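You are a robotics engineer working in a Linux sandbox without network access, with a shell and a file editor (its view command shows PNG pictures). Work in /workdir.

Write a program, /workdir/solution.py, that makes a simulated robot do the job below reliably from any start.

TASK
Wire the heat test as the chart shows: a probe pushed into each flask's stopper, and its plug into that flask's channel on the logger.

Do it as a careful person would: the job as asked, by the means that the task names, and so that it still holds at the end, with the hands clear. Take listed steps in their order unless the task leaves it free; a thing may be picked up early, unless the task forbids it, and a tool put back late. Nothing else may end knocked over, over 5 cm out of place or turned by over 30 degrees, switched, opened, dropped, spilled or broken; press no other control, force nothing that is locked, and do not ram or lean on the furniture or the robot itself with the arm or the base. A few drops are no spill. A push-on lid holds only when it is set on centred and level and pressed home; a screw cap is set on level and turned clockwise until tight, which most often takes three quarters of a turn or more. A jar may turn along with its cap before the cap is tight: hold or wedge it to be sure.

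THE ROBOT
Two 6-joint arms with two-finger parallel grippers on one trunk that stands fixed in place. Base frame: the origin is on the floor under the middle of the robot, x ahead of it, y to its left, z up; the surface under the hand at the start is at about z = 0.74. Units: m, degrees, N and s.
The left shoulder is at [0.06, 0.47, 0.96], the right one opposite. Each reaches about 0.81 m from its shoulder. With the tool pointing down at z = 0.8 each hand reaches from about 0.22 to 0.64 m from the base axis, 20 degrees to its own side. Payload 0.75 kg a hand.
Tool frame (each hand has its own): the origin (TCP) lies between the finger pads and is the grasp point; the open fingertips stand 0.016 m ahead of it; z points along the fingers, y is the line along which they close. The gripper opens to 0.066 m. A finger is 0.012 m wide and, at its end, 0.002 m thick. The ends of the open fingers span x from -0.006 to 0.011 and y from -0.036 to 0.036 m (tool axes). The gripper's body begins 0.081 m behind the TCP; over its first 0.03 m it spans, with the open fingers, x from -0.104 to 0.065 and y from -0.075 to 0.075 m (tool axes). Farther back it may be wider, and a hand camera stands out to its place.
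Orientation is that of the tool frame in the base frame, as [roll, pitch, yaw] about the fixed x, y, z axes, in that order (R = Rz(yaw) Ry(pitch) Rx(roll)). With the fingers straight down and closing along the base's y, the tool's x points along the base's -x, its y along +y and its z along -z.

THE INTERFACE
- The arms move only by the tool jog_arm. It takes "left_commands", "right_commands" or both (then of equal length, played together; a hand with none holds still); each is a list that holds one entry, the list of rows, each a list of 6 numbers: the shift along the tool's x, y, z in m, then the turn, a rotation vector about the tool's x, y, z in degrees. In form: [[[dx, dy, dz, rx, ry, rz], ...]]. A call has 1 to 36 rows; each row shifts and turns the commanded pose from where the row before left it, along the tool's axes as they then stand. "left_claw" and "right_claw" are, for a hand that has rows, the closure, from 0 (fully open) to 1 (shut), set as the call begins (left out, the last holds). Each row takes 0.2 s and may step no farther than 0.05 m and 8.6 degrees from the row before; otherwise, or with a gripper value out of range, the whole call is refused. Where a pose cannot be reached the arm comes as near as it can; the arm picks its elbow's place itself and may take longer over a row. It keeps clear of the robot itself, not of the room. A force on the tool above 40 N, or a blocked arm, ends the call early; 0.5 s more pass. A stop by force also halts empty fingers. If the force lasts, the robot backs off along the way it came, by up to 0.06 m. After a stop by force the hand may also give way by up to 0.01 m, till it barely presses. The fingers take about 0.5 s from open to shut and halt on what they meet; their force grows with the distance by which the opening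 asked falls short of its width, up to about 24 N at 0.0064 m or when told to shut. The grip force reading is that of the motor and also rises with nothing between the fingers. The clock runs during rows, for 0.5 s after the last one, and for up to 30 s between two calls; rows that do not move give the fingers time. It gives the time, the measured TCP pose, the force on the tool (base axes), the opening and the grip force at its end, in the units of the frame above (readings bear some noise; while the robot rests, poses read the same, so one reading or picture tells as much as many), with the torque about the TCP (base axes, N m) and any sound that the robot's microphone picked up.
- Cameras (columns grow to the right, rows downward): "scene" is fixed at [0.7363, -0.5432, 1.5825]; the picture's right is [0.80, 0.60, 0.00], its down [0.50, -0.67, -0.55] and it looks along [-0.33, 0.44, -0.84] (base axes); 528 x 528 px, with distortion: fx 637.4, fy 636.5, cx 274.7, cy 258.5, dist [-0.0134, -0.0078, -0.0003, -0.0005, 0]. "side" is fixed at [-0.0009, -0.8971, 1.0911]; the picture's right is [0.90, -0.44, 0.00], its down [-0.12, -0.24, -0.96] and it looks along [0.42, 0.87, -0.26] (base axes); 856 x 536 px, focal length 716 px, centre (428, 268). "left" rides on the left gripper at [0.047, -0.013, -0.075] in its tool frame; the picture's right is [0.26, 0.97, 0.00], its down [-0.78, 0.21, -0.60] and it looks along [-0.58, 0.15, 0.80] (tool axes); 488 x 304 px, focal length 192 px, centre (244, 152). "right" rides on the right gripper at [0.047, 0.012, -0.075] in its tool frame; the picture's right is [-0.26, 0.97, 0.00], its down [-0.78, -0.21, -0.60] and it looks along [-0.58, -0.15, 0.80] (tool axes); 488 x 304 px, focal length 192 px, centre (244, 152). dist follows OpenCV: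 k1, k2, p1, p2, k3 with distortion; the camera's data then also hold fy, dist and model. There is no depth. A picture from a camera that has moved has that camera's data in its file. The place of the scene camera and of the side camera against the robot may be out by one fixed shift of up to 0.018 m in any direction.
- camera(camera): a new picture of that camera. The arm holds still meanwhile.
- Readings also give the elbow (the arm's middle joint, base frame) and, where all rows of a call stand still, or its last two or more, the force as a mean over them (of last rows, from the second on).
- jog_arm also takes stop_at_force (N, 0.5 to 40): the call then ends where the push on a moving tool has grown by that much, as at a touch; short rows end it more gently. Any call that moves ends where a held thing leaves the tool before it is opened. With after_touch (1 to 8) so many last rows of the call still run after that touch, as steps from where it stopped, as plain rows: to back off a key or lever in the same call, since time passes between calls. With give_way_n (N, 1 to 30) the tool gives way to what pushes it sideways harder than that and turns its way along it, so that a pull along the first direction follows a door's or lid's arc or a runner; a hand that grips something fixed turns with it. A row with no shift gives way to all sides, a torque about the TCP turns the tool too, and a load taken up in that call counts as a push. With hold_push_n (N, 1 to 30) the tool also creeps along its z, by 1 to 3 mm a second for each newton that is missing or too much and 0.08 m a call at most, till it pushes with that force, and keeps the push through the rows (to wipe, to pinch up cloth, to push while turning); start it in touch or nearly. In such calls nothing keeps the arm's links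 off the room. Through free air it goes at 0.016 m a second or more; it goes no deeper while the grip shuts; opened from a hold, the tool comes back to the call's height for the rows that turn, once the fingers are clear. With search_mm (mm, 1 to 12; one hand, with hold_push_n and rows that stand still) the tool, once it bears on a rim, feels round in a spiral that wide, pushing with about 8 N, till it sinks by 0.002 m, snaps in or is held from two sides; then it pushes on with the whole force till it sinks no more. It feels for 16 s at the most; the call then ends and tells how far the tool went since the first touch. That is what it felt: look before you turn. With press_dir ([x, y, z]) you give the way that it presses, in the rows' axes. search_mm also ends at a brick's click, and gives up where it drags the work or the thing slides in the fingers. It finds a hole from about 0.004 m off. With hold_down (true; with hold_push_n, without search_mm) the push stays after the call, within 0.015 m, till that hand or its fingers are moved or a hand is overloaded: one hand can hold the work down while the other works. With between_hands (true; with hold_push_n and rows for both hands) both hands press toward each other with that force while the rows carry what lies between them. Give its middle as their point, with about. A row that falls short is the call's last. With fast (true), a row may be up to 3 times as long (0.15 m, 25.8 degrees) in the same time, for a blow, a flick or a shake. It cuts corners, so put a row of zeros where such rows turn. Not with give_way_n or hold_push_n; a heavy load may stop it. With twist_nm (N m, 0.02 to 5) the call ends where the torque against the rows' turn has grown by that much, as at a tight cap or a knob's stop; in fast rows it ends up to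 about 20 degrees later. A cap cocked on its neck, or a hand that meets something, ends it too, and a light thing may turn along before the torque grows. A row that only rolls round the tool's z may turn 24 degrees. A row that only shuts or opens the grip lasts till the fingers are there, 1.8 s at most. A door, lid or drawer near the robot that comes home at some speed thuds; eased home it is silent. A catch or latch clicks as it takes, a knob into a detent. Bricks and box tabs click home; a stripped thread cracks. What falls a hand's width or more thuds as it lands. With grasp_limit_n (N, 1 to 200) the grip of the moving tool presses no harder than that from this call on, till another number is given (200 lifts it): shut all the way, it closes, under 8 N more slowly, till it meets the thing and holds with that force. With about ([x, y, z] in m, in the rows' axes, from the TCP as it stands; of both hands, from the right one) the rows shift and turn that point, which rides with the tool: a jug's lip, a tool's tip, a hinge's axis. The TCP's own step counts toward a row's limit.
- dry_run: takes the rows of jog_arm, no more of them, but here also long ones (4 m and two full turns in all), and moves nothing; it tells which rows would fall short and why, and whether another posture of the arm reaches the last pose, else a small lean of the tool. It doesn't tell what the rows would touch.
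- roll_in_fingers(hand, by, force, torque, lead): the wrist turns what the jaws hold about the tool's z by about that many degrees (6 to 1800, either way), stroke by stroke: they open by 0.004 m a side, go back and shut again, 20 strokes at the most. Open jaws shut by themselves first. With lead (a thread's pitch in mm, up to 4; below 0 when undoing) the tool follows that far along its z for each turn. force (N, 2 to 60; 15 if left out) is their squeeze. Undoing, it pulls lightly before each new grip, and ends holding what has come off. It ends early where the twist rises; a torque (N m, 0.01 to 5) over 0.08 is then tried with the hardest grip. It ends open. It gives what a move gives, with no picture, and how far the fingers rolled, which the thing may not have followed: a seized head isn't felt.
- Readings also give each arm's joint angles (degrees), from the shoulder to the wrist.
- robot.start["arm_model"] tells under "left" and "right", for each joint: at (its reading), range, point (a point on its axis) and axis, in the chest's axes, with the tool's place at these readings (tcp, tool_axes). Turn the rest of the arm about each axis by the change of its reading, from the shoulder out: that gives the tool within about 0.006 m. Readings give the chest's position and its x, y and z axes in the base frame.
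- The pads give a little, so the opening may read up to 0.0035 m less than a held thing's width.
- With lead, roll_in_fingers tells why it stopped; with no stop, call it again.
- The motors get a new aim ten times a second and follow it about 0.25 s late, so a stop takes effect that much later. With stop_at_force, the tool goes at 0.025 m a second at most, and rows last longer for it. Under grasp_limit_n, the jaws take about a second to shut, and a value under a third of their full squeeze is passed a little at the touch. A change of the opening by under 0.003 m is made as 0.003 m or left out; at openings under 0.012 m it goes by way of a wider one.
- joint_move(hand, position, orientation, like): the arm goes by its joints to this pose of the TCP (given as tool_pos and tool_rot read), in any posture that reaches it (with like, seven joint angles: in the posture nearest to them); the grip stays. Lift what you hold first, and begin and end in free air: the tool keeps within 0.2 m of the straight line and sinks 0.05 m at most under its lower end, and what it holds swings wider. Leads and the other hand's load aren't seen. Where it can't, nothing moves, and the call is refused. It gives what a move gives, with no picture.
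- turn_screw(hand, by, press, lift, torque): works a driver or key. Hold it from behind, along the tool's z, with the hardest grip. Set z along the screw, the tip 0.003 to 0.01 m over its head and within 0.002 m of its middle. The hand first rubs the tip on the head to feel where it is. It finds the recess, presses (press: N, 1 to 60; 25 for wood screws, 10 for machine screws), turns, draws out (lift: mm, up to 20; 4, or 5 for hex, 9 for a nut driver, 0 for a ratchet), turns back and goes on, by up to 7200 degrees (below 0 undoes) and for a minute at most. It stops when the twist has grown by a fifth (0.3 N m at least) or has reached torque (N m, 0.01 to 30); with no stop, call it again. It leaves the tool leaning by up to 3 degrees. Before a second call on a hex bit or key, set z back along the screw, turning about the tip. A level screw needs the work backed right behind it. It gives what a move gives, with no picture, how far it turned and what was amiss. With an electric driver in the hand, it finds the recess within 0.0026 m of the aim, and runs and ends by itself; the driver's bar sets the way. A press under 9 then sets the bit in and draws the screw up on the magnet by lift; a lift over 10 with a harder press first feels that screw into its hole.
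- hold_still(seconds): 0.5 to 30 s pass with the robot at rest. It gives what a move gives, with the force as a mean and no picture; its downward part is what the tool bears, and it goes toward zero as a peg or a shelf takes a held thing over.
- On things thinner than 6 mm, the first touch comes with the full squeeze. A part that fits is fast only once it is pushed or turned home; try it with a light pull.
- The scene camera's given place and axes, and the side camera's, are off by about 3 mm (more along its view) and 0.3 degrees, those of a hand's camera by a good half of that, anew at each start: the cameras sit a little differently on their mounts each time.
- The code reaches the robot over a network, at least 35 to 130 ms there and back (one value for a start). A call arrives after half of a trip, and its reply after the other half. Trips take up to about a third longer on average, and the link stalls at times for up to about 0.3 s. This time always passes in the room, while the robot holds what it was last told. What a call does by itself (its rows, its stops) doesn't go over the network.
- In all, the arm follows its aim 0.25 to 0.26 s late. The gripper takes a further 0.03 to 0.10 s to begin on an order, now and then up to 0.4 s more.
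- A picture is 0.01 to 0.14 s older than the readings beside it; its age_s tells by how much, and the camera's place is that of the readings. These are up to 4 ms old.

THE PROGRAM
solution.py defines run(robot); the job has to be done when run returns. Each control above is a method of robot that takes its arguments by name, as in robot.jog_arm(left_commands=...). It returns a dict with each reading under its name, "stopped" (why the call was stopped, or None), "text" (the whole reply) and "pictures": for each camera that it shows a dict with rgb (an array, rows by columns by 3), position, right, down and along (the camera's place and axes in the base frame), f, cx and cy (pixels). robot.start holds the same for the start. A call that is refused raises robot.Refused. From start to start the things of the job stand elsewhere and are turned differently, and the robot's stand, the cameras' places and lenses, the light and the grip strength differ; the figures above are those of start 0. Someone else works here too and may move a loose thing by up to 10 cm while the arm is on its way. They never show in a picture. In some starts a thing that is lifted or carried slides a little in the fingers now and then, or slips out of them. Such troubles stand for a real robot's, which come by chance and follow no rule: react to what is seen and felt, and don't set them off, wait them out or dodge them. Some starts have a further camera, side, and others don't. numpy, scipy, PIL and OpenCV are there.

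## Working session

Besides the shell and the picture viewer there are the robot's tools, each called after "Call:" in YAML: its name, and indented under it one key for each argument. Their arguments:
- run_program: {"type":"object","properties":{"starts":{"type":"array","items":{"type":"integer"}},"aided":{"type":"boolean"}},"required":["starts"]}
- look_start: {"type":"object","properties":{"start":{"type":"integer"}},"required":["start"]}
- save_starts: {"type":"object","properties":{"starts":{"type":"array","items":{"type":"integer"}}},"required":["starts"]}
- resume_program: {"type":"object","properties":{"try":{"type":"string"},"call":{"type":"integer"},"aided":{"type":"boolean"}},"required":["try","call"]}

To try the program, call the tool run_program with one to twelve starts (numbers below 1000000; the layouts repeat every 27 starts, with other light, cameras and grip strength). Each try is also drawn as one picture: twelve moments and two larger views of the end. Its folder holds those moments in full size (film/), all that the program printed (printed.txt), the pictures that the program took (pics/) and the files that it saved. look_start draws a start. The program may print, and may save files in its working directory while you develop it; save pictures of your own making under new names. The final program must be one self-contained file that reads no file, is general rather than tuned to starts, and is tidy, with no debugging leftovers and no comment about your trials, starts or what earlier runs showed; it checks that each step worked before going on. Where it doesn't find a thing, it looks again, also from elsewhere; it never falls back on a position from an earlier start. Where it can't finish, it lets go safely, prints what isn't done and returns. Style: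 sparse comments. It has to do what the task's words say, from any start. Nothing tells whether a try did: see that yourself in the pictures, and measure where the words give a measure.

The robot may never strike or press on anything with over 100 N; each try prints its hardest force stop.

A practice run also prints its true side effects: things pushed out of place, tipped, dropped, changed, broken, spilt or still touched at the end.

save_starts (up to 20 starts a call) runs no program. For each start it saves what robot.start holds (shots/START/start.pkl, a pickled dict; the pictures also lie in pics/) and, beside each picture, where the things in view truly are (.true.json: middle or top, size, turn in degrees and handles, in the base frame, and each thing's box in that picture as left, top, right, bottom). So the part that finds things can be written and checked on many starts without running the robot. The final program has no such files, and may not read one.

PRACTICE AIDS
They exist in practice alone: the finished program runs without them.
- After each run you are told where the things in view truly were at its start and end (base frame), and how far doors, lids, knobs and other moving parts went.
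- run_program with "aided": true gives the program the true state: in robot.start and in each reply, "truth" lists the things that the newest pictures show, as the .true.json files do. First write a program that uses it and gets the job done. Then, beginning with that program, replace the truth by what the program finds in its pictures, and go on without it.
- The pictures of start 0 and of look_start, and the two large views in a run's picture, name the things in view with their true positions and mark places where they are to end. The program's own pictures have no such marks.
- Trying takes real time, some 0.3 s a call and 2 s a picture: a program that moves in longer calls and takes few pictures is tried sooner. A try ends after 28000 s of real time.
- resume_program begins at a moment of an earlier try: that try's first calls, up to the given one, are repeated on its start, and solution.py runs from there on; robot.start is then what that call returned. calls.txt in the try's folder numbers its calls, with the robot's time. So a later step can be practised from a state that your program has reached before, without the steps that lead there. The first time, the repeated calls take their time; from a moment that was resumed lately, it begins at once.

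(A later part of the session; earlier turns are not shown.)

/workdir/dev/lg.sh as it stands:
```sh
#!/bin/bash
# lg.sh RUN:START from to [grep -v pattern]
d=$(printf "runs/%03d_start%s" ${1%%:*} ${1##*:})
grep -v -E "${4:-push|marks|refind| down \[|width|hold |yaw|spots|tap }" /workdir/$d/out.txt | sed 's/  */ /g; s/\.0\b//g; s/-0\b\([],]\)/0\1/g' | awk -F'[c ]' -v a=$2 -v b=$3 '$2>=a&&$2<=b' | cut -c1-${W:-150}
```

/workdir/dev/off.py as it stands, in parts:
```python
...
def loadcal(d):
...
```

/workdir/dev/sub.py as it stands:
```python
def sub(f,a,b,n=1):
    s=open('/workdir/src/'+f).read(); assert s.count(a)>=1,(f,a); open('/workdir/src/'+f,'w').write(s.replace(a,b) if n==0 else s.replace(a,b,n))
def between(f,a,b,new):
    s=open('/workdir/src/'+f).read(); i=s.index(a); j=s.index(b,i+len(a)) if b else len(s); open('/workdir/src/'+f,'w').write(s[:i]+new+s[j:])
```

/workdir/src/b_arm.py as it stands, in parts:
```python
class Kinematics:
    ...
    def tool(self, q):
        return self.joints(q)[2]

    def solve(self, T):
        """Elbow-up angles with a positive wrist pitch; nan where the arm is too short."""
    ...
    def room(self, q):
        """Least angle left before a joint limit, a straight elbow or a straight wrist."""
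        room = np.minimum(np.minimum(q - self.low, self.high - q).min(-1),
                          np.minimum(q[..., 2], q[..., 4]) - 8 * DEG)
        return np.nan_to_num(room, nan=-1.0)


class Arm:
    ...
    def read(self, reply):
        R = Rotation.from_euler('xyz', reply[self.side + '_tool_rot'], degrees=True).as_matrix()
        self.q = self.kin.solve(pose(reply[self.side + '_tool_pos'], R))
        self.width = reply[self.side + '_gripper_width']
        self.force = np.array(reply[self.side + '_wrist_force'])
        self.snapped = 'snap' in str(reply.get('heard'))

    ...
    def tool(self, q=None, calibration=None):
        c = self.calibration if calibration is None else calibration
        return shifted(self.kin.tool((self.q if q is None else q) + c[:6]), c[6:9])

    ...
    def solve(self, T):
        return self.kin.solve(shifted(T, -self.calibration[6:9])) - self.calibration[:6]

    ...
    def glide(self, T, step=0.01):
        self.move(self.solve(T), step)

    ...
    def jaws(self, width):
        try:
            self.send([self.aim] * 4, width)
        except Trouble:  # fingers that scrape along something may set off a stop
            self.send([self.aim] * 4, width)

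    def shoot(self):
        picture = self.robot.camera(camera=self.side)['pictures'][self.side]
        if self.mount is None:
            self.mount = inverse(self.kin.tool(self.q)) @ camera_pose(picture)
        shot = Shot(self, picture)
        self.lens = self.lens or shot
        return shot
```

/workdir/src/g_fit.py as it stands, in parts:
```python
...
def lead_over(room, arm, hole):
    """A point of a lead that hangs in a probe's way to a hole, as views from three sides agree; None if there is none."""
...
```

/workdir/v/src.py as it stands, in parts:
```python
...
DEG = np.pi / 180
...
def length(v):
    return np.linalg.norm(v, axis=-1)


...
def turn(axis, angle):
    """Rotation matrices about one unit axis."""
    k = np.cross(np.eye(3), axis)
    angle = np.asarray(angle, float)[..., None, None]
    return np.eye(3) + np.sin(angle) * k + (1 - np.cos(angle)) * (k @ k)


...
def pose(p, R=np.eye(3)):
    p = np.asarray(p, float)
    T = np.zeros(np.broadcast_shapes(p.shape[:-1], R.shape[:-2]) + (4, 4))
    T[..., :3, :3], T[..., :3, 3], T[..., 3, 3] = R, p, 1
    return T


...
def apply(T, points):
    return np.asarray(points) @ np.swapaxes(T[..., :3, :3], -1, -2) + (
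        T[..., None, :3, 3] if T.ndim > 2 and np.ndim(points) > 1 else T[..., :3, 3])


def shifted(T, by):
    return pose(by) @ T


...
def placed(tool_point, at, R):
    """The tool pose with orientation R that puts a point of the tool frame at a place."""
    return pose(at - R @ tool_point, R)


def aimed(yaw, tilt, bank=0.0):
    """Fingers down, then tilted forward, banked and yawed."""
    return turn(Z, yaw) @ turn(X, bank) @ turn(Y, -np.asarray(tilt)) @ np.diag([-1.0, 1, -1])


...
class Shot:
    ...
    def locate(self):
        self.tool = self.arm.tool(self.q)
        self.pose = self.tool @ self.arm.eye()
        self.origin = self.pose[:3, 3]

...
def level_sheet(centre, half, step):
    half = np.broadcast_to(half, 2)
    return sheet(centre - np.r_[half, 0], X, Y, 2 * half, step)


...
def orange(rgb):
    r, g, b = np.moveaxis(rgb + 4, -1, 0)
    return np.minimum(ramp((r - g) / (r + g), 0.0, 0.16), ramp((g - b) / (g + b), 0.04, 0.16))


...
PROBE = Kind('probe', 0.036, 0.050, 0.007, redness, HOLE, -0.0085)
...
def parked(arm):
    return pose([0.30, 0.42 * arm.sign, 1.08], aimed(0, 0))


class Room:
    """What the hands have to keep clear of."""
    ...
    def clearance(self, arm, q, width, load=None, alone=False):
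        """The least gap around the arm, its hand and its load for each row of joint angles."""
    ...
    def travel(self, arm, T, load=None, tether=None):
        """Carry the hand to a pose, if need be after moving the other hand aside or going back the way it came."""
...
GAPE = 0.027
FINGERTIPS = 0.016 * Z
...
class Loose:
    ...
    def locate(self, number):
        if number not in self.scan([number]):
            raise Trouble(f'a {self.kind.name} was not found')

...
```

Call:
run_program:
  starts: [99,100,102,103,105,106,107,101,124]

```text
start 99: the program ran to its end; ended at 339 s after 255 calls; force stops 0; side effects: none; picture: runs/039_start99/film.png
truly, at the start (base frame, m): probe lead middle [0.209, 0.091, 0.743]; temperature probe middle [0.211, 0.435, 0.747], turned -1.0 degrees; logger plug middle [0.202, -0.232, 0.747], turned 179.0 degrees; probe lead middle [0.295, -0.045, 0.743]; temperature probe middle [0.266, 0.286, 0.747], turned 5.0 degrees; logger plug middle [0.318, -0.355, 0.747], turned -175.0 degrees; probe lead middle [0.431, -0.037, 0.742]; temperature probe middle [0.426, 0.307, 0.747], turned 1.0 degrees; logger plug middle [0.433, -0.36, 0.747], turned -179.0 degrees; probe lead middle [0.345, 0.052, 0.743]; temperature probe middle [0.342, 0.384, 0.747], turned 0.0 degrees; logger plug middle [0.343, -0.259, 0.747], turned -180.0 degrees; probe lead middle [0.387, 0.032, 0.743]; temperature probe middle [0.38, 0.376, 0.747], turned 1.0 degrees; logger plug middle [0.387, -0.291, 0.747], turned -179.0 degrees; test flask middle [0.495, 0.218, 0.839], turned -90.0 degrees
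truly, at the end (base frame, m): probe lead middle [0.209, 0.091, 0.743]; temperature probe middle [0.211, 0.435, 0.747], turned -1.0 degrees; logger plug middle [0.202, -0.232, 0.747], turned 179.0 degrees; probe lead middle [0.295, -0.045, 0.743]; temperature probe middle [0.266, 0.286, 0.747], turned 5.0 degrees; logger plug middle [0.318, -0.355, 0.747], turned -175.0 degrees; probe lead middle [0.484, 0.174, 0.841]; temperature probe middle [0.495, 0.284, 0.931], turned -18.0 degrees; logger plug middle [0.451, -0.013, 0.804], turned 170.0 degrees; probe lead middle [0.345, 0.052, 0.743]; temperature probe middle [0.342, 0.384, 0.747], turned 0.0 degrees; logger plug middle [0.343, -0.259, 0.747], turned -180.0 degrees; probe lead middle [0.384, 0.032, 0.742]; temperature probe middle [0.383, 0.376, 0.748], turned 0.0 degrees; logger plug middle [0.39, -0.291, 0.748], turned 1.0 degrees; test flask middle [0.495, 0.086, 0.839], turned -90.0 degrees
[c255 p53] Traceback (most recent call last):

start 100: the program ran to its end; ended at 269 s after 197 calls; force stops 0; side effects: none; picture: runs/039_start100/film.png
truly, at the start (base frame, m): probe lead middle [0.227, 0.009, 0.743]; temperature probe middle [0.226, 0.353, 0.747], turned 0.0 degrees; logger plug middle [0.222, -0.314, 0.747], turned 180.0 degrees; probe lead middle [0.269, 0.042, 0.743]; temperature probe middle [0.267, 0.374, 0.747], turned 0.0 degrees; logger plug middle [0.267, -0.269, 0.747], turned 180.0 degrees; probe lead middle [0.311, 0.017, 0.743]; temperature probe middle [0.311, 0.361, 0.747], turned 0.0 degrees; logger plug middle [0.309, -0.306, 0.747], turned 180.0 degrees; probe lead middle [0.349, 0.042, 0.743]; temperature probe middle [0.347, 0.374, 0.747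], turned 0.0 degrees; logger plug middle [0.347, -0.269, 0.747], turned 180.0 degrees; probe lead middle [0.388, -0.04, 0.743]; temperature probe middle [0.416, 0.303, 0.747], turned -5.0 degrees; logger plug middle [0.356, -0.362, 0.747], turned 175.0 degrees; test flask middle [0.495, 0.218, 0.839], turned -90.0 degrees
truly, at the end (base frame, m): probe lead middle [0.227, 0.009, 0.743]; temperature probe middle [0.226, 0.353, 0.747], turned 0.0 degrees; logger plug middle [0.222, -0.314, 0.747], turned 180.0 degrees; probe lead middle [0.269, 0.042, 0.743]; temperature probe middle [0.267, 0.374, 0.747], turned 0.0 degrees; logger plug middle [0.267, -0.269, 0.747], turned 180.0 degrees; probe lead middle [0.311, 0.017, 0.743]; temperature probe middle [0.311, 0.361, 0.747], turned 0.0 degrees; logger plug middle [0.309, -0.306, 0.747], turned 180.0 degrees; probe lead middle [0.348, 0.042, 0.743]; temperature probe middle [0.347, 0.374, 0.747], turned 0.0 degrees; logger plug middle [0.347, -0.269, 0.747], turned 180.0 degrees; probe lead middle [0.477, 0.159, 0.845]; temperature probe middle [0.495, 0.284, 0.931], turned -17.0 degrees; logger plug middle [0.454, -0.036, 0.804], turned 158.0 degrees; test flask middle [0.495, 0.086, 0.839], turned -90.0 degrees
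[c197 p48] Traceback (most recent call last):

start 102: the program ran to its end; ended at 276 s after 198 calls; force stops 0; side effects: none; picture: runs/039_start102/film.png
truly, at the start (base frame, m): probe lead middle [0.222, -0.001, 0.743]; temperature probe middle [0.225, 0.343, 0.747], turned -1.0 degrees; logger plug middle [0.214, -0.324, 0.747], turned 179.0 degrees; probe lead middle [0.266, 0.007, 0.743]; temperature probe middle [0.271, 0.339, 0.747], turned -1.0 degrees; logger plug middle [0.258, -0.304, 0.747], turned 179.0 degrees; probe lead middle [0.308, -0.008, 0.743]; temperature probe middle [0.307, 0.336, 0.747], turned 0.0 degrees; logger plug middle [0.307, -0.331, 0.747], turned 180.0 degrees; probe lead middle [0.35, 0.002, 0.743]; temperature probe middle [0.344, 0.334, 0.747], turned 1.0 degrees; logger plug middle [0.352, -0.309, 0.747], turned -179.0 degrees; probe lead middle [0.391, -0.008, 0.743]; temperature probe middle [0.387, 0.336, 0.747], turned 0.0 degrees; logger plug middle [0.387, -0.331, 0.747], turned 180.0 degrees; test flask middle [0.495, 0.036, 0.839], turned -90.0 degrees
truly, at the end (base frame, m): probe lead middle [0.222, -0.001, 0.743]; temperature probe middle [0.225, 0.343, 0.747], turned -1.0 degrees; logger plug middle [0.214, -0.324, 0.747], turned 179.0 degrees; probe lead middle [0.266, 0.007, 0.743]; temperature probe middle [0.271, 0.339, 0.747], turned -1.0 degrees; logger plug middle [0.258, -0.304, 0.747], turned 179.0 degrees; probe lead middle [0.308, -0.008, 0.743]; temperature probe middle [0.307, 0.336, 0.747], turned 0.0 degrees; logger plug middle [0.307, -0.331, 0.747], turned 180.0 degrees; probe lead middle [0.35, 0.002, 0.743]; temperature probe middle [0.344, 0.334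, 0.747], turned 1.0 degrees; logger plug middle [0.352, -0.309, 0.747], turned -179.0 degrees; probe lead middle [0.477, 0.107, 0.847]; temperature probe middle [0.495, 0.234, 0.931], turned 24.0 degrees; logger plug middle [0.447, -0.094, 0.804], turned 160.0 degrees; test flask middle [0.495, 0.036, 0.839], turned -90.0 degrees
[c198 p48] Traceback (most recent call last):

start 103: the program ran to its end; ended at 350 s after 289 calls; force stops 0; side effects: none; picture: runs/039_start103/film.png
truly, at the start (base frame, m): probe lead middle [0.238, -0.071, 0.743]; temperature probe middle [0.219, 0.272, 0.747], turned 3.0 degrees; logger plug middle [0.252, -0.394, 0.747], turned -177.0 degrees; probe lead middle [0.262, 0.05, 0.743]; temperature probe middle [0.267, 0.382, 0.747], turned -1.0 degrees; logger plug middle [0.255, -0.261, 0.747], turned 179.0 degrees; probe lead middle [0.384, -0.074, 0.743]; temperature probe middle [0.42, 0.267, 0.747], turned -3.0 degrees; logger plug middle [0.349, -0.395, 0.747], turned 174.0 degrees; probe lead middle [0.332, 0.063, 0.743]; temperature probe middle [0.323, 0.395, 0.747], turned 1.0 degrees; logger plug middle [0.336, -0.248, 0.747], turned -179.0 degrees; probe lead middle [0.401, 0.091, 0.743]; temperature probe middle [0.418, 0.435, 0.747], turned -3.0 degrees; logger plug middle [0.385, -0.231, 0.747], turned 177.0 degrees; test flask middle [0.495, 0.152, 0.839], turned -90.0 degrees
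truly, at the end (base frame, m): probe lead middle [0.238, -0.071, 0.743]; temperature probe middle [0.219, 0.272, 0.747], turned 3.0 degrees; logger plug middle [0.252, -0.394, 0.747], turned -177.0 degrees; probe lead middle [0.262, 0.05, 0.743]; temperature probe middle [0.267, 0.382, 0.747], turned -1.0 degrees; logger plug middle [0.255, -0.261, 0.747], turned 179.0 degrees; probe lead middle [0.479, 0.163, 0.845]; temperature probe middle [0.495, 0.284, 0.931], turned 25.0 degrees; logger plug middle [0.459, -0.036, 0.804], turned 163.0 degrees; probe lead middle [0.327, 0.063, 0.743]; temperature probe middle [0.323, 0.395, 0.747], turned 1.0 degrees; logger plug middle [0.336, -0.248, 0.747], turned -179.0 degrees; probe lead middle [0.401, 0.092, 0.742]; temperature probe middle [0.418, 0.436, 0.747], turned -3.0 degrees; logger plug middle [0.387, -0.23, 0.748], turned 176.0 degrees; test flask middle [0.495, 0.086, 0.839], turned -90.0 degrees
[c289 p56] Traceback (most recent call last):

start 105: the program ran to its end; ended at 300 s after 216 calls; force stops 0; side effects: none; picture: runs/039_start105/film.png
truly, at the start (base frame, m): probe lead middle [0.225, -0.049, 0.743]; temperature probe middle [0.23, 0.295, 0.747], turned -1.0 degrees; logger plug middle [0.216, -0.372, 0.747], turned 179.0 degrees; probe lead middle [0.267, -0.003, 0.743]; temperature probe middle [0.269, 0.329, 0.747], turned -1.0 degrees; logger plug middle [0.263, -0.314, 0.747], turned 179.0 degrees; probe lead middle [0.305, -0.016, 0.743]; temperature probe middle [0.307, 0.328, 0.747], turned -1.0 degrees; logger plug middle [0.3, -0.339, 0.747], turned 179.0 degrees; probe lead middle [0.349, -0.008, 0.743]; temperature probe middle [0.347, 0.324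, 0.747], turned 0.0 degrees; logger plug middle [0.347, -0.319, 0.747], turned 180.0 degrees; probe lead middle [0.42, 0.055, 0.743]; temperature probe middle [0.435, 0.399, 0.747], turned -3.0 degrees; logger plug middle [0.4, -0.267, 0.747], turned 177.0 degrees; test flask middle [0.495, 0.102, 0.839], turned -90.0 degrees
truly, at the end (base frame, m): probe lead middle [0.225, -0.049, 0.743]; temperature probe middle [0.23, 0.295, 0.747], turned -1.0 degrees; logger plug middle [0.216, -0.372, 0.747], turned 179.0 degrees; probe lead middle [0.267, -0.003, 0.743]; temperature probe middle [0.269, 0.329, 0.747], turned -1.0 degrees; logger plug middle [0.263, -0.314, 0.747], turned 179.0 degrees; probe lead middle [0.305, -0.016, 0.743]; temperature probe middle [0.307, 0.328, 0.747], turned -1.0 degrees; logger plug middle [0.3, -0.339, 0.747], turned 179.0 degrees; probe lead middle [0.349, -0.008, 0.743]; temperature probe middle [0.349, 0.324, 0.748], turned 0.0 degrees; logger plug middle [0.347, -0.319, 0.747], turned 180.0 degrees; probe lead middle [0.483, 0.109, 0.847]; temperature probe middle [0.495, 0.234, 0.931], turned 67.0 degrees; logger plug middle [0.488, -0.094, 0.804], turned 161.0 degrees; test flask middle [0.495, 0.036, 0.839], turned -90.0 degrees
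[c216 p51] Traceback (most recent call last):

start 106: the program ran to its end; ended at 399 s after 271 calls; force stops 0; side effects: none; picture: runs/039_start106/film.png
truly, at the start (base frame, m): probe lead middle [0.265, 0.126, 0.743]; temperature probe middle [0.267, 0.47, 0.747], turned -1.0 degrees; logger plug middle [0.259, -0.197, 0.747], turned 179.0 degrees; probe lead middle [0.286, 0.029, 0.743]; temperature probe middle [0.309, 0.36, 0.747], turned -4.0 degrees; logger plug middle [0.262, -0.281, 0.747], turned 176.0 degrees; probe lead middle [0.348, 0.09, 0.743]; temperature probe middle [0.35, 0.434, 0.747], turned -1.0 degrees; logger plug middle [0.343, -0.233, 0.747], turned 179.0 degrees; probe lead middle [0.443, 0.168, 0.743]; temperature probe middle [0.491, 0.496, 0.747], turned -8.0 degrees; logger plug middle [0.395, -0.14, 0.747], turned 171.0 degrees; probe lead middle [0.457, 0.016, 0.743]; temperature probe middle [0.482, 0.36, 0.747], turned -6.0 degrees; logger plug middle [0.427, -0.305, 0.747], turned 175.0 degrees; test flask middle [0.545, 0.268, 0.839], turned -90.0 degrees
truly, at the end (base frame, m): probe lead middle [0.265, 0.126, 0.743]; temperature probe middle [0.267, 0.47, 0.747], turned -1.0 degrees; logger plug middle [0.259, -0.197, 0.747], turned 179.0 degrees; probe lead middle [0.286, 0.029, 0.743]; temperature probe middle [0.309, 0.36, 0.747], turned -4.0 degrees; logger plug middle [0.262, -0.281, 0.747], turned 176.0 degrees; probe lead middle [0.348, 0.09, 0.743]; temperature probe middle [0.35, 0.434, 0.747], turned -1.0 degrees; logger plug middle [0.343, -0.233, 0.747], turned 179.0 degrees; probe lead middle [0.526, 0.222, 0.848]; temperature probe middle [0.545, 0.334, 0.931],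 turned 28.0 degrees; logger plug middle [0.494, 0.039, 0.804], turned 179.0 degrees; probe lead middle [0.439, -0.009, 0.742]; temperature probe middle [0.492, 0.33, 0.748], turned 173.0 degrees; logger plug middle [0.427, -0.323, 0.748], turned -157.0 degrees; test flask middle [0.545, 0.136, 0.839], turned -90.0 degrees
[c91 p37] Trying again with the plug for socket 1: the fingers did not close on a probe alone.
[c271 p62] Traceback (most recent call last):

start 107: the program ran to its end; ended at 294 s after 224 calls; force stops 0; side effects: none; picture: runs/039_start107/film.png
truly, at the start (base frame, m): probe lead middle [0.269, -0.001, 0.743]; temperature probe middle [0.258, 0.343, 0.747], turned 1.0 degrees; logger plug middle [0.275, -0.324, 0.747], turned -179.0 degrees; probe lead middle [0.32, -0.009, 0.743]; temperature probe middle [0.321, 0.323, 0.747], turned 0.0 degrees; logger plug middle [0.316, -0.32, 0.747], turned 180.0 degrees; probe lead middle [0.364, 0.007, 0.743]; temperature probe middle [0.357, 0.349, 0.747], turned 0.0 degrees; logger plug middle [0.362, -0.313, 0.747], turned -180.0 degrees; probe lead middle [0.357, -0.105, 0.743]; temperature probe middle [0.386, 0.225, 0.747], turned -4.0 degrees; logger plug middle [0.327, -0.414, 0.747], turned 174.0 degrees; probe lead middle [0.434, -0.12, 0.743]; temperature probe middle [0.434, 0.224, 0.747], turned -1.0 degrees; logger plug middle [0.427, -0.443, 0.747], turned 179.0 degrees; test flask middle [0.545, 0.102, 0.839], turned -90.0 degrees
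truly, at the end (base frame, m): probe lead middle [0.269, -0.001, 0.743]; temperature probe middle [0.258, 0.343, 0.747], turned 1.0 degrees; logger plug middle [0.275, -0.324, 0.747], turned -179.0 degrees; probe lead middle [0.32, -0.009, 0.743]; temperature probe middle [0.321, 0.323, 0.747], turned 0.0 degrees; logger plug middle [0.316, -0.32, 0.747], turned 180.0 degrees; probe lead middle [0.362, 0.006, 0.743]; temperature probe middle [0.357, 0.349, 0.747], turned 0.0 degrees; logger plug middle [0.362, -0.315, 0.748], turned 177.0 degrees; probe lead middle [0.356, -0.105, 0.743]; temperature probe middle [0.386, 0.225, 0.747], turned -4.0 degrees; logger plug middle [0.327, -0.414, 0.747], turned 174.0 degrees; probe lead middle [0.531, 0.123, 0.842]; temperature probe middle [0.545, 0.234, 0.931], turned 18.0 degrees; logger plug middle [0.52, -0.066, 0.804], turned 159.0 degrees; test flask middle [0.545, 0.036, 0.839], turned -90.0 degrees
[c224 p49] Traceback (most recent call last):

start 101: the program ran to its end; ended at 891 s after 694 calls; force stops 0; side effects: none; picture: runs/039_start101/film.png
truly, at the start (base frame, m): probe lead middle [0.311, -0.024, 0.743]; temperature probe middle [0.304, 0.32, 0.747], turned 1.0 degrees; logger plug middle [0.312, -0.347, 0.747], turned -179.0 degrees; probe lead middle [0.364, -0.131, 0.743]; temperature probe middle [0.36, 0.201, 0.747], turned 0.0 degrees; logger plug middle [0.364, -0.442, 0.747], turned -180.0 degrees; probe lead middle [0.395, -0.019, 0.743]; temperature probe middle [0.375, 0.324, 0.747], turned 3.0 degrees; logger plug middle [0.41, -0.342, 0.747], turned -177.0 degrees; probe lead middle [0.516, -0.186, 0.743]; temperature probe middle [0.532, 0.146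, 0.747], turned -3.0 degrees; logger plug middle [0.497, -0.496, 0.747], turned 177.0 degrees; probe lead middle [0.499, -0.076, 0.743]; temperature probe middle [0.506, 0.268, 0.747], turned -2.0 degrees; logger plug middle [0.486, -0.399, 0.747], turned 178.0 degrees; test flask middle [0.595, 0.052, 0.839], turned -90.0 degrees
truly, at the end (base frame, m): probe lead middle [0.311, -0.024, 0.743]; temperature probe middle [0.304, 0.32, 0.747], turned 1.0 degrees; logger plug middle [0.312, -0.347, 0.747], turned -179.0 degrees; probe lead middle [0.572, -0.092, 0.856]; temperature probe middle [0.595, -0.014, 0.931], turned -13.0 degrees; logger plug middle [0.579, -0.26, 0.804], turned -142.0 degrees; probe lead middle [0.58, 0.025, 0.897]; temperature probe middle [0.595, 0.249, 0.931], turned 19.0 degrees; logger plug middle [0.578, -0.222, 0.804], turned -142.0 degrees; probe lead middle [0.577, 0.053, 0.849]; temperature probe middle [0.595, 0.183, 0.931], turned 21.0 degrees; logger plug middle [0.578, -0.146, 0.804], turned 159.0 degrees; probe lead middle [0.57, -0.009, 0.854]; temperature probe middle [0.595, 0.052, 0.931], turned -38.0 degrees; logger plug middle [0.578, -0.184, 0.804], turned 176.0 degrees; test flask middle [0.595, 0.052, 0.839], turned -90.0 degrees
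[c238 p55] Going on although no free way for the left hand.
[c547 p97] Going on although no free way for the left hand.
[c694 p120] Traceback (most recent call last):

start 124: the program ran to its end; ended at 333 s after 228 calls; force stops 0; side effects: none; picture: runs/039_start124/film.png
truly, at the start (base frame, m): probe lead middle [0.261, 0.021, 0.743]; temperature probe middle [0.262, 0.365, 0.747], turned -1.0 degrees; logger plug middle [0.255, -0.302, 0.747], turned 179.0 degrees; probe lead middle [0.315, 0.069, 0.743]; temperature probe middle [0.309, 0.401, 0.747], turned 1.0 degrees; logger plug middle [0.318, -0.242, 0.747], turned -179.0 degrees; probe lead middle [0.358, 0.092, 0.743]; temperature probe middle [0.357, 0.436, 0.747], turned 0.0 degrees; logger plug middle [0.357, -0.231, 0.747], turned 180.0 degrees; probe lead middle [0.401, 0.075, 0.743]; temperature probe middle [0.395, 0.407, 0.747], turned 1.0 degrees; logger plug middle [0.402, -0.236, 0.747], turned -179.0 degrees; probe lead middle [0.46, -0.015, 0.743]; temperature probe middle [0.467, 0.329, 0.747], turned -2.0 degrees; logger plug middle [0.446, -0.338, 0.747], turned 178.0 degrees; test flask middle [0.545, 0.334, 0.839], turned -90.0 degrees
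truly, at the end (base frame, m): probe lead middle [0.261, 0.021, 0.743]; temperature probe middle [0.262, 0.365, 0.747], turned -1.0 degrees; logger plug middle [0.255, -0.302, 0.747], turned 179.0 degrees; probe lead middle [0.315, 0.069, 0.743]; temperature probe middle [0.309, 0.401, 0.747], turned 1.0 degrees; logger plug middle [0.318, -0.242, 0.747], turned -179.0 degrees; probe lead middle [0.358, 0.092, 0.743]; temperature probe middle [0.357, 0.436, 0.747], turned 0.0 degrees; logger plug middle [0.357, -0.231, 0.747], turned 180.0 degrees; probe lead middle [0.401, 0.075, 0.743]; temperature probe middle [0.396, 0.407, 0.748], turned 2.0 degrees; logger plug middle [0.402, -0.236, 0.747], turned -179.0 degrees; probe lead middle [0.522, 0.218, 0.841]; temperature probe middle [0.546, 0.334, 0.931], turned 36.0 degrees; logger plug middle [0.495, 0.034, 0.804], turned 177.0 degrees; test flask middle [0.545, 0.136, 0.839], turned -90.0 degrees
[c228 p51] Traceback (most recent call last):
```

```bash
cd /workdir && tail -22 runs/039_start100/out.txt | cut -c1-170; grep -h "over\|Going" runs/039_*/out.txt | tr '\n' ';' | cut -c1-900; dev/lg.sh 39:101 680 700 push | head -8
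```

```text
  File "solution.py", line 1987, in run
    try: _run(rec)
         ~~~~^^^^^
  File "solution.py", line 1946, in run
    job.wire()
    ~~~~~~~~^^
  File "solution.py", line 1930, in wire
    attempt(clear_stopper, self.room, self.left, self.room.holes[flask])
    ~~~~~~~^^^^^^^^^^^^^^^^^^^^^^^^^^^^^^^^^^^^^^^^^^^^^^^^^^^^^^^^^^^^^
  File "solution.py", line 1753, in attempt
    step(*args)
    ~~~~^^^^^^^
  File "solution.py", line 1302, in clear_stopper
    lead = lead_over(room, arm, hole)
  File "solution.py", line 1292, in lead_over
    points = points[shot.sees(points) & (orange(shot.sample(points)) > 0.7)]
                                                ~~~~~~~~~~~^^^^^^^^
  File "solution.py", line 334, in sample
    values = cv2.remap(image, grid, None, cv2.INTER_LINEAR, borderMode=cv2.BORDER_REPLICATE)
cv2.error: OpenCV(4.12.0) /io/opencv/modules/imgproc/src/imgwarp.cpp:1713: error: (-215:Assertion failed) dst.cols < SHRT_MAX && dst.rows < SHRT_MAX && src.cols < SHRT_MA

[c197 p48] 
    lead = lead_over(room, arm, hole);  File "solution.py", line 1292, in lead_over;[c238 p55] Going on although no free way for the left hand.;[c547 p97] Going on although no free way for the left hand.;    lead = lead_over(room, arm, hole);  File "solution.py", line 1292, in lead_over;    lead = lead_over(room, arm, hole);  File "solution.py", line 1292, in lead_over;    lead = lead_over(room, arm, hole);  File "solution.py", line 1292, in lead_over;    lead = lead_over(room, arm, hole);  File "solution.py", line 1292, in lead_over;    lead = lead_over(room, arm, hole);  File "solution.py", line 1292, in lead_over;    lead = lead_over(room, arm, hole);  File "solution.py", line 1292, in lead_over;    lead = lead_over(room, arm, hole);  File "solution.py", line 1292,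 in lead_over;    lead = lead_over(room, arm, hole);  File "solution.py", line 1292, in lead_over;
[c691 p119] seat True 0.3
[c694 p120] Traceback (most recent call last):
[c694 p120] 
```

```bash
cd /workdir && cat > dev/ed19.py <<'E'
exec(open('/workdir/dev/sub.py').read())
between('g_fit.py','def lead_over(','class Fitting:','''def lead_over(room, arm, stopper):
    """A point, in a stopper's frame, of a lead that hangs in the probe's way; None unless three views agree on one."""
    disc = level_sheet(np.zeros(3), 0.012, 0.0015).reshape(-1, 3)
    column = disc[length(disc) < 0.0106] + np.arange(0.002, 0.045, 0.0015)[:, None, None] * Z
    points = np.vstack([column + t * (Z - 0.8 * X) for t in (0, 0.01, 0.02)]).reshape(-1, 3)
    arm.jaws(arm.OPENING)
    for side, up, tilt in ((1, 0.05, 45), (-1, 0.05, 45), (0, 0.1, 30)):
        room.travel(arm, stopper @ placed(FINGERTIPS, np.array([-0.085, 0.035 * side, up]), aimed(-side * 15 * DEG, tilt * DEG)))
        shot, places = arm.shoot(), apply(stopper, points)
        points = points[shot.sees(places) & (orange(shot.sample(places)) > 0.7)]
        debug('over', len(points), shot.sees(places).mean().round(2))
        if len(points) < 10:
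            return None
    return points[points[:, 2] >= np.median(points[:, 2])].mean(0)


def clear_stopper(room, arm, hole):
    """Move any lead that hangs over a stopper round its front, to the side that is away from the logger."""
    x, y, _ = hole - arm.kin.shoulder
    stopper, back = pose(hole, turn(Z, 0.5 * np.arctan2(y, x))), np.array([-0.04, 0, 0.03])
    for _ in range(3):
        lead = lead_over(room, arm, stopper)
        if lead is None:
            return
        debug('lead over hole', (lead * 1e3).round())
        grip, aside = (placed(FINGERTIPS - 0.01 * Z, np.r_[place, max(lead[2], 0.016)], aimed(0, 50 * DEG))
                       for place in (lead[:2], (-0.028, 0.029)))
        arm.jaws(0.04)
        room.travel(arm, stopper @ shifted(grip, back))
        arm.glide(stopper @ grip)
        arm.jaws(0)
        debug('width', arm.width)
        if arm.width < 0.006:
            arm.glide(stopper @ aside)
        arm.jaws(GAPE if arm.width < 0.006 else 0.045)
        arm.glide(shifted(arm.tool(), stopper[:3, :3] @ back))


''')
E
python3 dev/ed19.py && cat > dev/t59.py <<'E'
exec(open('/workdir/dev/off.py').read())
r,arms,shots=loadcal('35:74'); arm=arms[0]; room=Room(arms)
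arms[1].q=arms[1].solve(parked(arms[1]))
debug=lambda *a:None
log=[]
def move(q,step=0,sag=None):
    log.append((round(float(arm.kin.room(q))/DEG),round(float(room.clearance(arm,q[None],arm.width)[0])*1e3))); arm.q=q
arm.move=move; arm.jaws=lambda w:setattr(arm,'width',w)
class S:
    def __init__(s): s.s=shots[128]; s.s.q=arm.q; s.s.width=arm.width; s.s.locate()
    def sees(s,p): m=s.s.sees(p); log.append(round(float(m.mean()),2)); return m
    def sample(s,p): return s.s.sample(p)*0+[200,100,20]
arm.shoot=S
for x in (0.495,0.545,0.6):
  for y0 in (-0.014,0.136):
    room.holes=[np.array([x,y0+0.066*i,0.932]) for i in range(5)]
    for f in (0,1,2):
        room.standing=[(PROBE,i) for i in range(5) if i!=f]; arm.q=arm.solve(parked(arm)); log.clear()
        try: clear_stopper(room,arm,room.holes[f]); print(x,y0,f,log[:len(log)//3])
        except Trouble as e: print(x,y0,f,log,e)
E
python3 dev/t59.py
```

```text
0.495 -0.014 0 [(28, 44), (21, 38), 1.0, 1.0, (40, 64), 1.0, 1.0, (43, 54), 1.0, 1.0, (34, 32), (32, 14), (28, 14)]
0.495 -0.014 1 [(17, 41), 1.0, 1.0, (49, 64), 1.0, 1.0, (56, 55), 1.0, 1.0, (29, 34), (26, 15), (23, 14), (26, 30)]
0.495 -0.014 2 [(14, 44), 1.0, 1.0, (46, 64), 1.0, 1.0, (52, 58), 1.0, 1.0, (25, 35), (22, 17), (18, 14), (23, 32)]
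0.495 0.136 0 [(14, 44), 1.0, 1.0, (45, 64), 1.0, 1.0, (51, 59), 1.0, 1.0, (24, 35), (20, 17), (17, 15), (22, 33)]
0.495 0.136 1 [(13, 47), 1.0, 1.0, (42, 64), 1.0, 1.0, (49, 62), 1.0, 1.0, (21, 38), (16, 20), (13, 17), (18, 37)]
0.495 0.136 2 [(15, 48), 1.0, 1.0, (40, 64), 1.0, 1.0, (47, 66), 1.0, 1.0, (18, 41), (12, 22), (9, 20), (15, 40)]
0.545 -0.014 0 [(23, 39), 1.0, 1.0, (34, 64), 1.0, 1.0, (29, 54), 1.0, 1.0, (36, 33), (30, 15), (30, 14), (31, 29)]
0.545 -0.014 1 [(19, 43), 1.0, 1.0, (45, 64), 1.0, 1.0, (49, 57), 1.0, 1.0, (30, 35), (28, 16), (24, 14), (26, 31)]
0.545 -0.014 2 [(16, 44), 1.0, 1.0, (45, 64), 1.0, 1.0, (53, 60), 1.0, 1.0, (25, 36), (22, 18), (19, 15), (22, 34)]
0.545 0.136 0 [(15, 45), 1.0, 1.0, (44, 64), 1.0, 1.0, (52, 60), 1.0, 1.0, (24, 37), (21, 19), (17, 16), (21, 35)]
0.545 0.136 1 [(14, 48), 1.0, 1.0, (40, 64), 1.0, 1.0, (49, 64), 1.0, 1.0, (20, 39), (16, 21), (13, 18), (17, 38)]
0.545 0.136 2 [(15, 48), 1.0, 1.0, (37, 62), 1.0, 1.0, (47, 67), 1.0, 1.0, (16, 42), (12, 23), (9, 21), (14, 42)]
0.6 -0.014 0 [(27, 42), 1.0, 1.0, (24, 64), 1.0, 1.0] the right arm was held back
0.6 -0.014 1 [(22, 44), 1.0, 1.0, (37, 64), 1.0, 1.0, (33, 59), 1.0, 1.0, (32, 35), (31, 17), (26, 15), (28, 33)]
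0.6 -0.014 2 [(18, 46), 1.0, 1.0, (45, 64), 1.0, 1.0, (49, 61), 1.0, 1.0, (26, 37), (25, 19), (21, 16), (23, 36)]
0.6 0.136 0 [(18, 47), 1.0, 1.0, (44, 64), 1.0, 1.0, (51, 62), 1.0, 1.0, (25, 38), (23, 20), (19, 17), (21, 37)]
0.6 0.136 1 [(16, 48), 1.0, 1.0, (39, 64), 1.0, 1.0, (52, 65), 1.0, 1.0, (21, 41), (18, 22), (15, 19), (17, 40)]
0.6 0.136 2 [(16, 49), 1.0, 1.0, (36, 61), 1.0, 1.0, (49, 68), 1.0, 1.0, (17, 43), (14, 24), (11, 22), (14, 43)]
```

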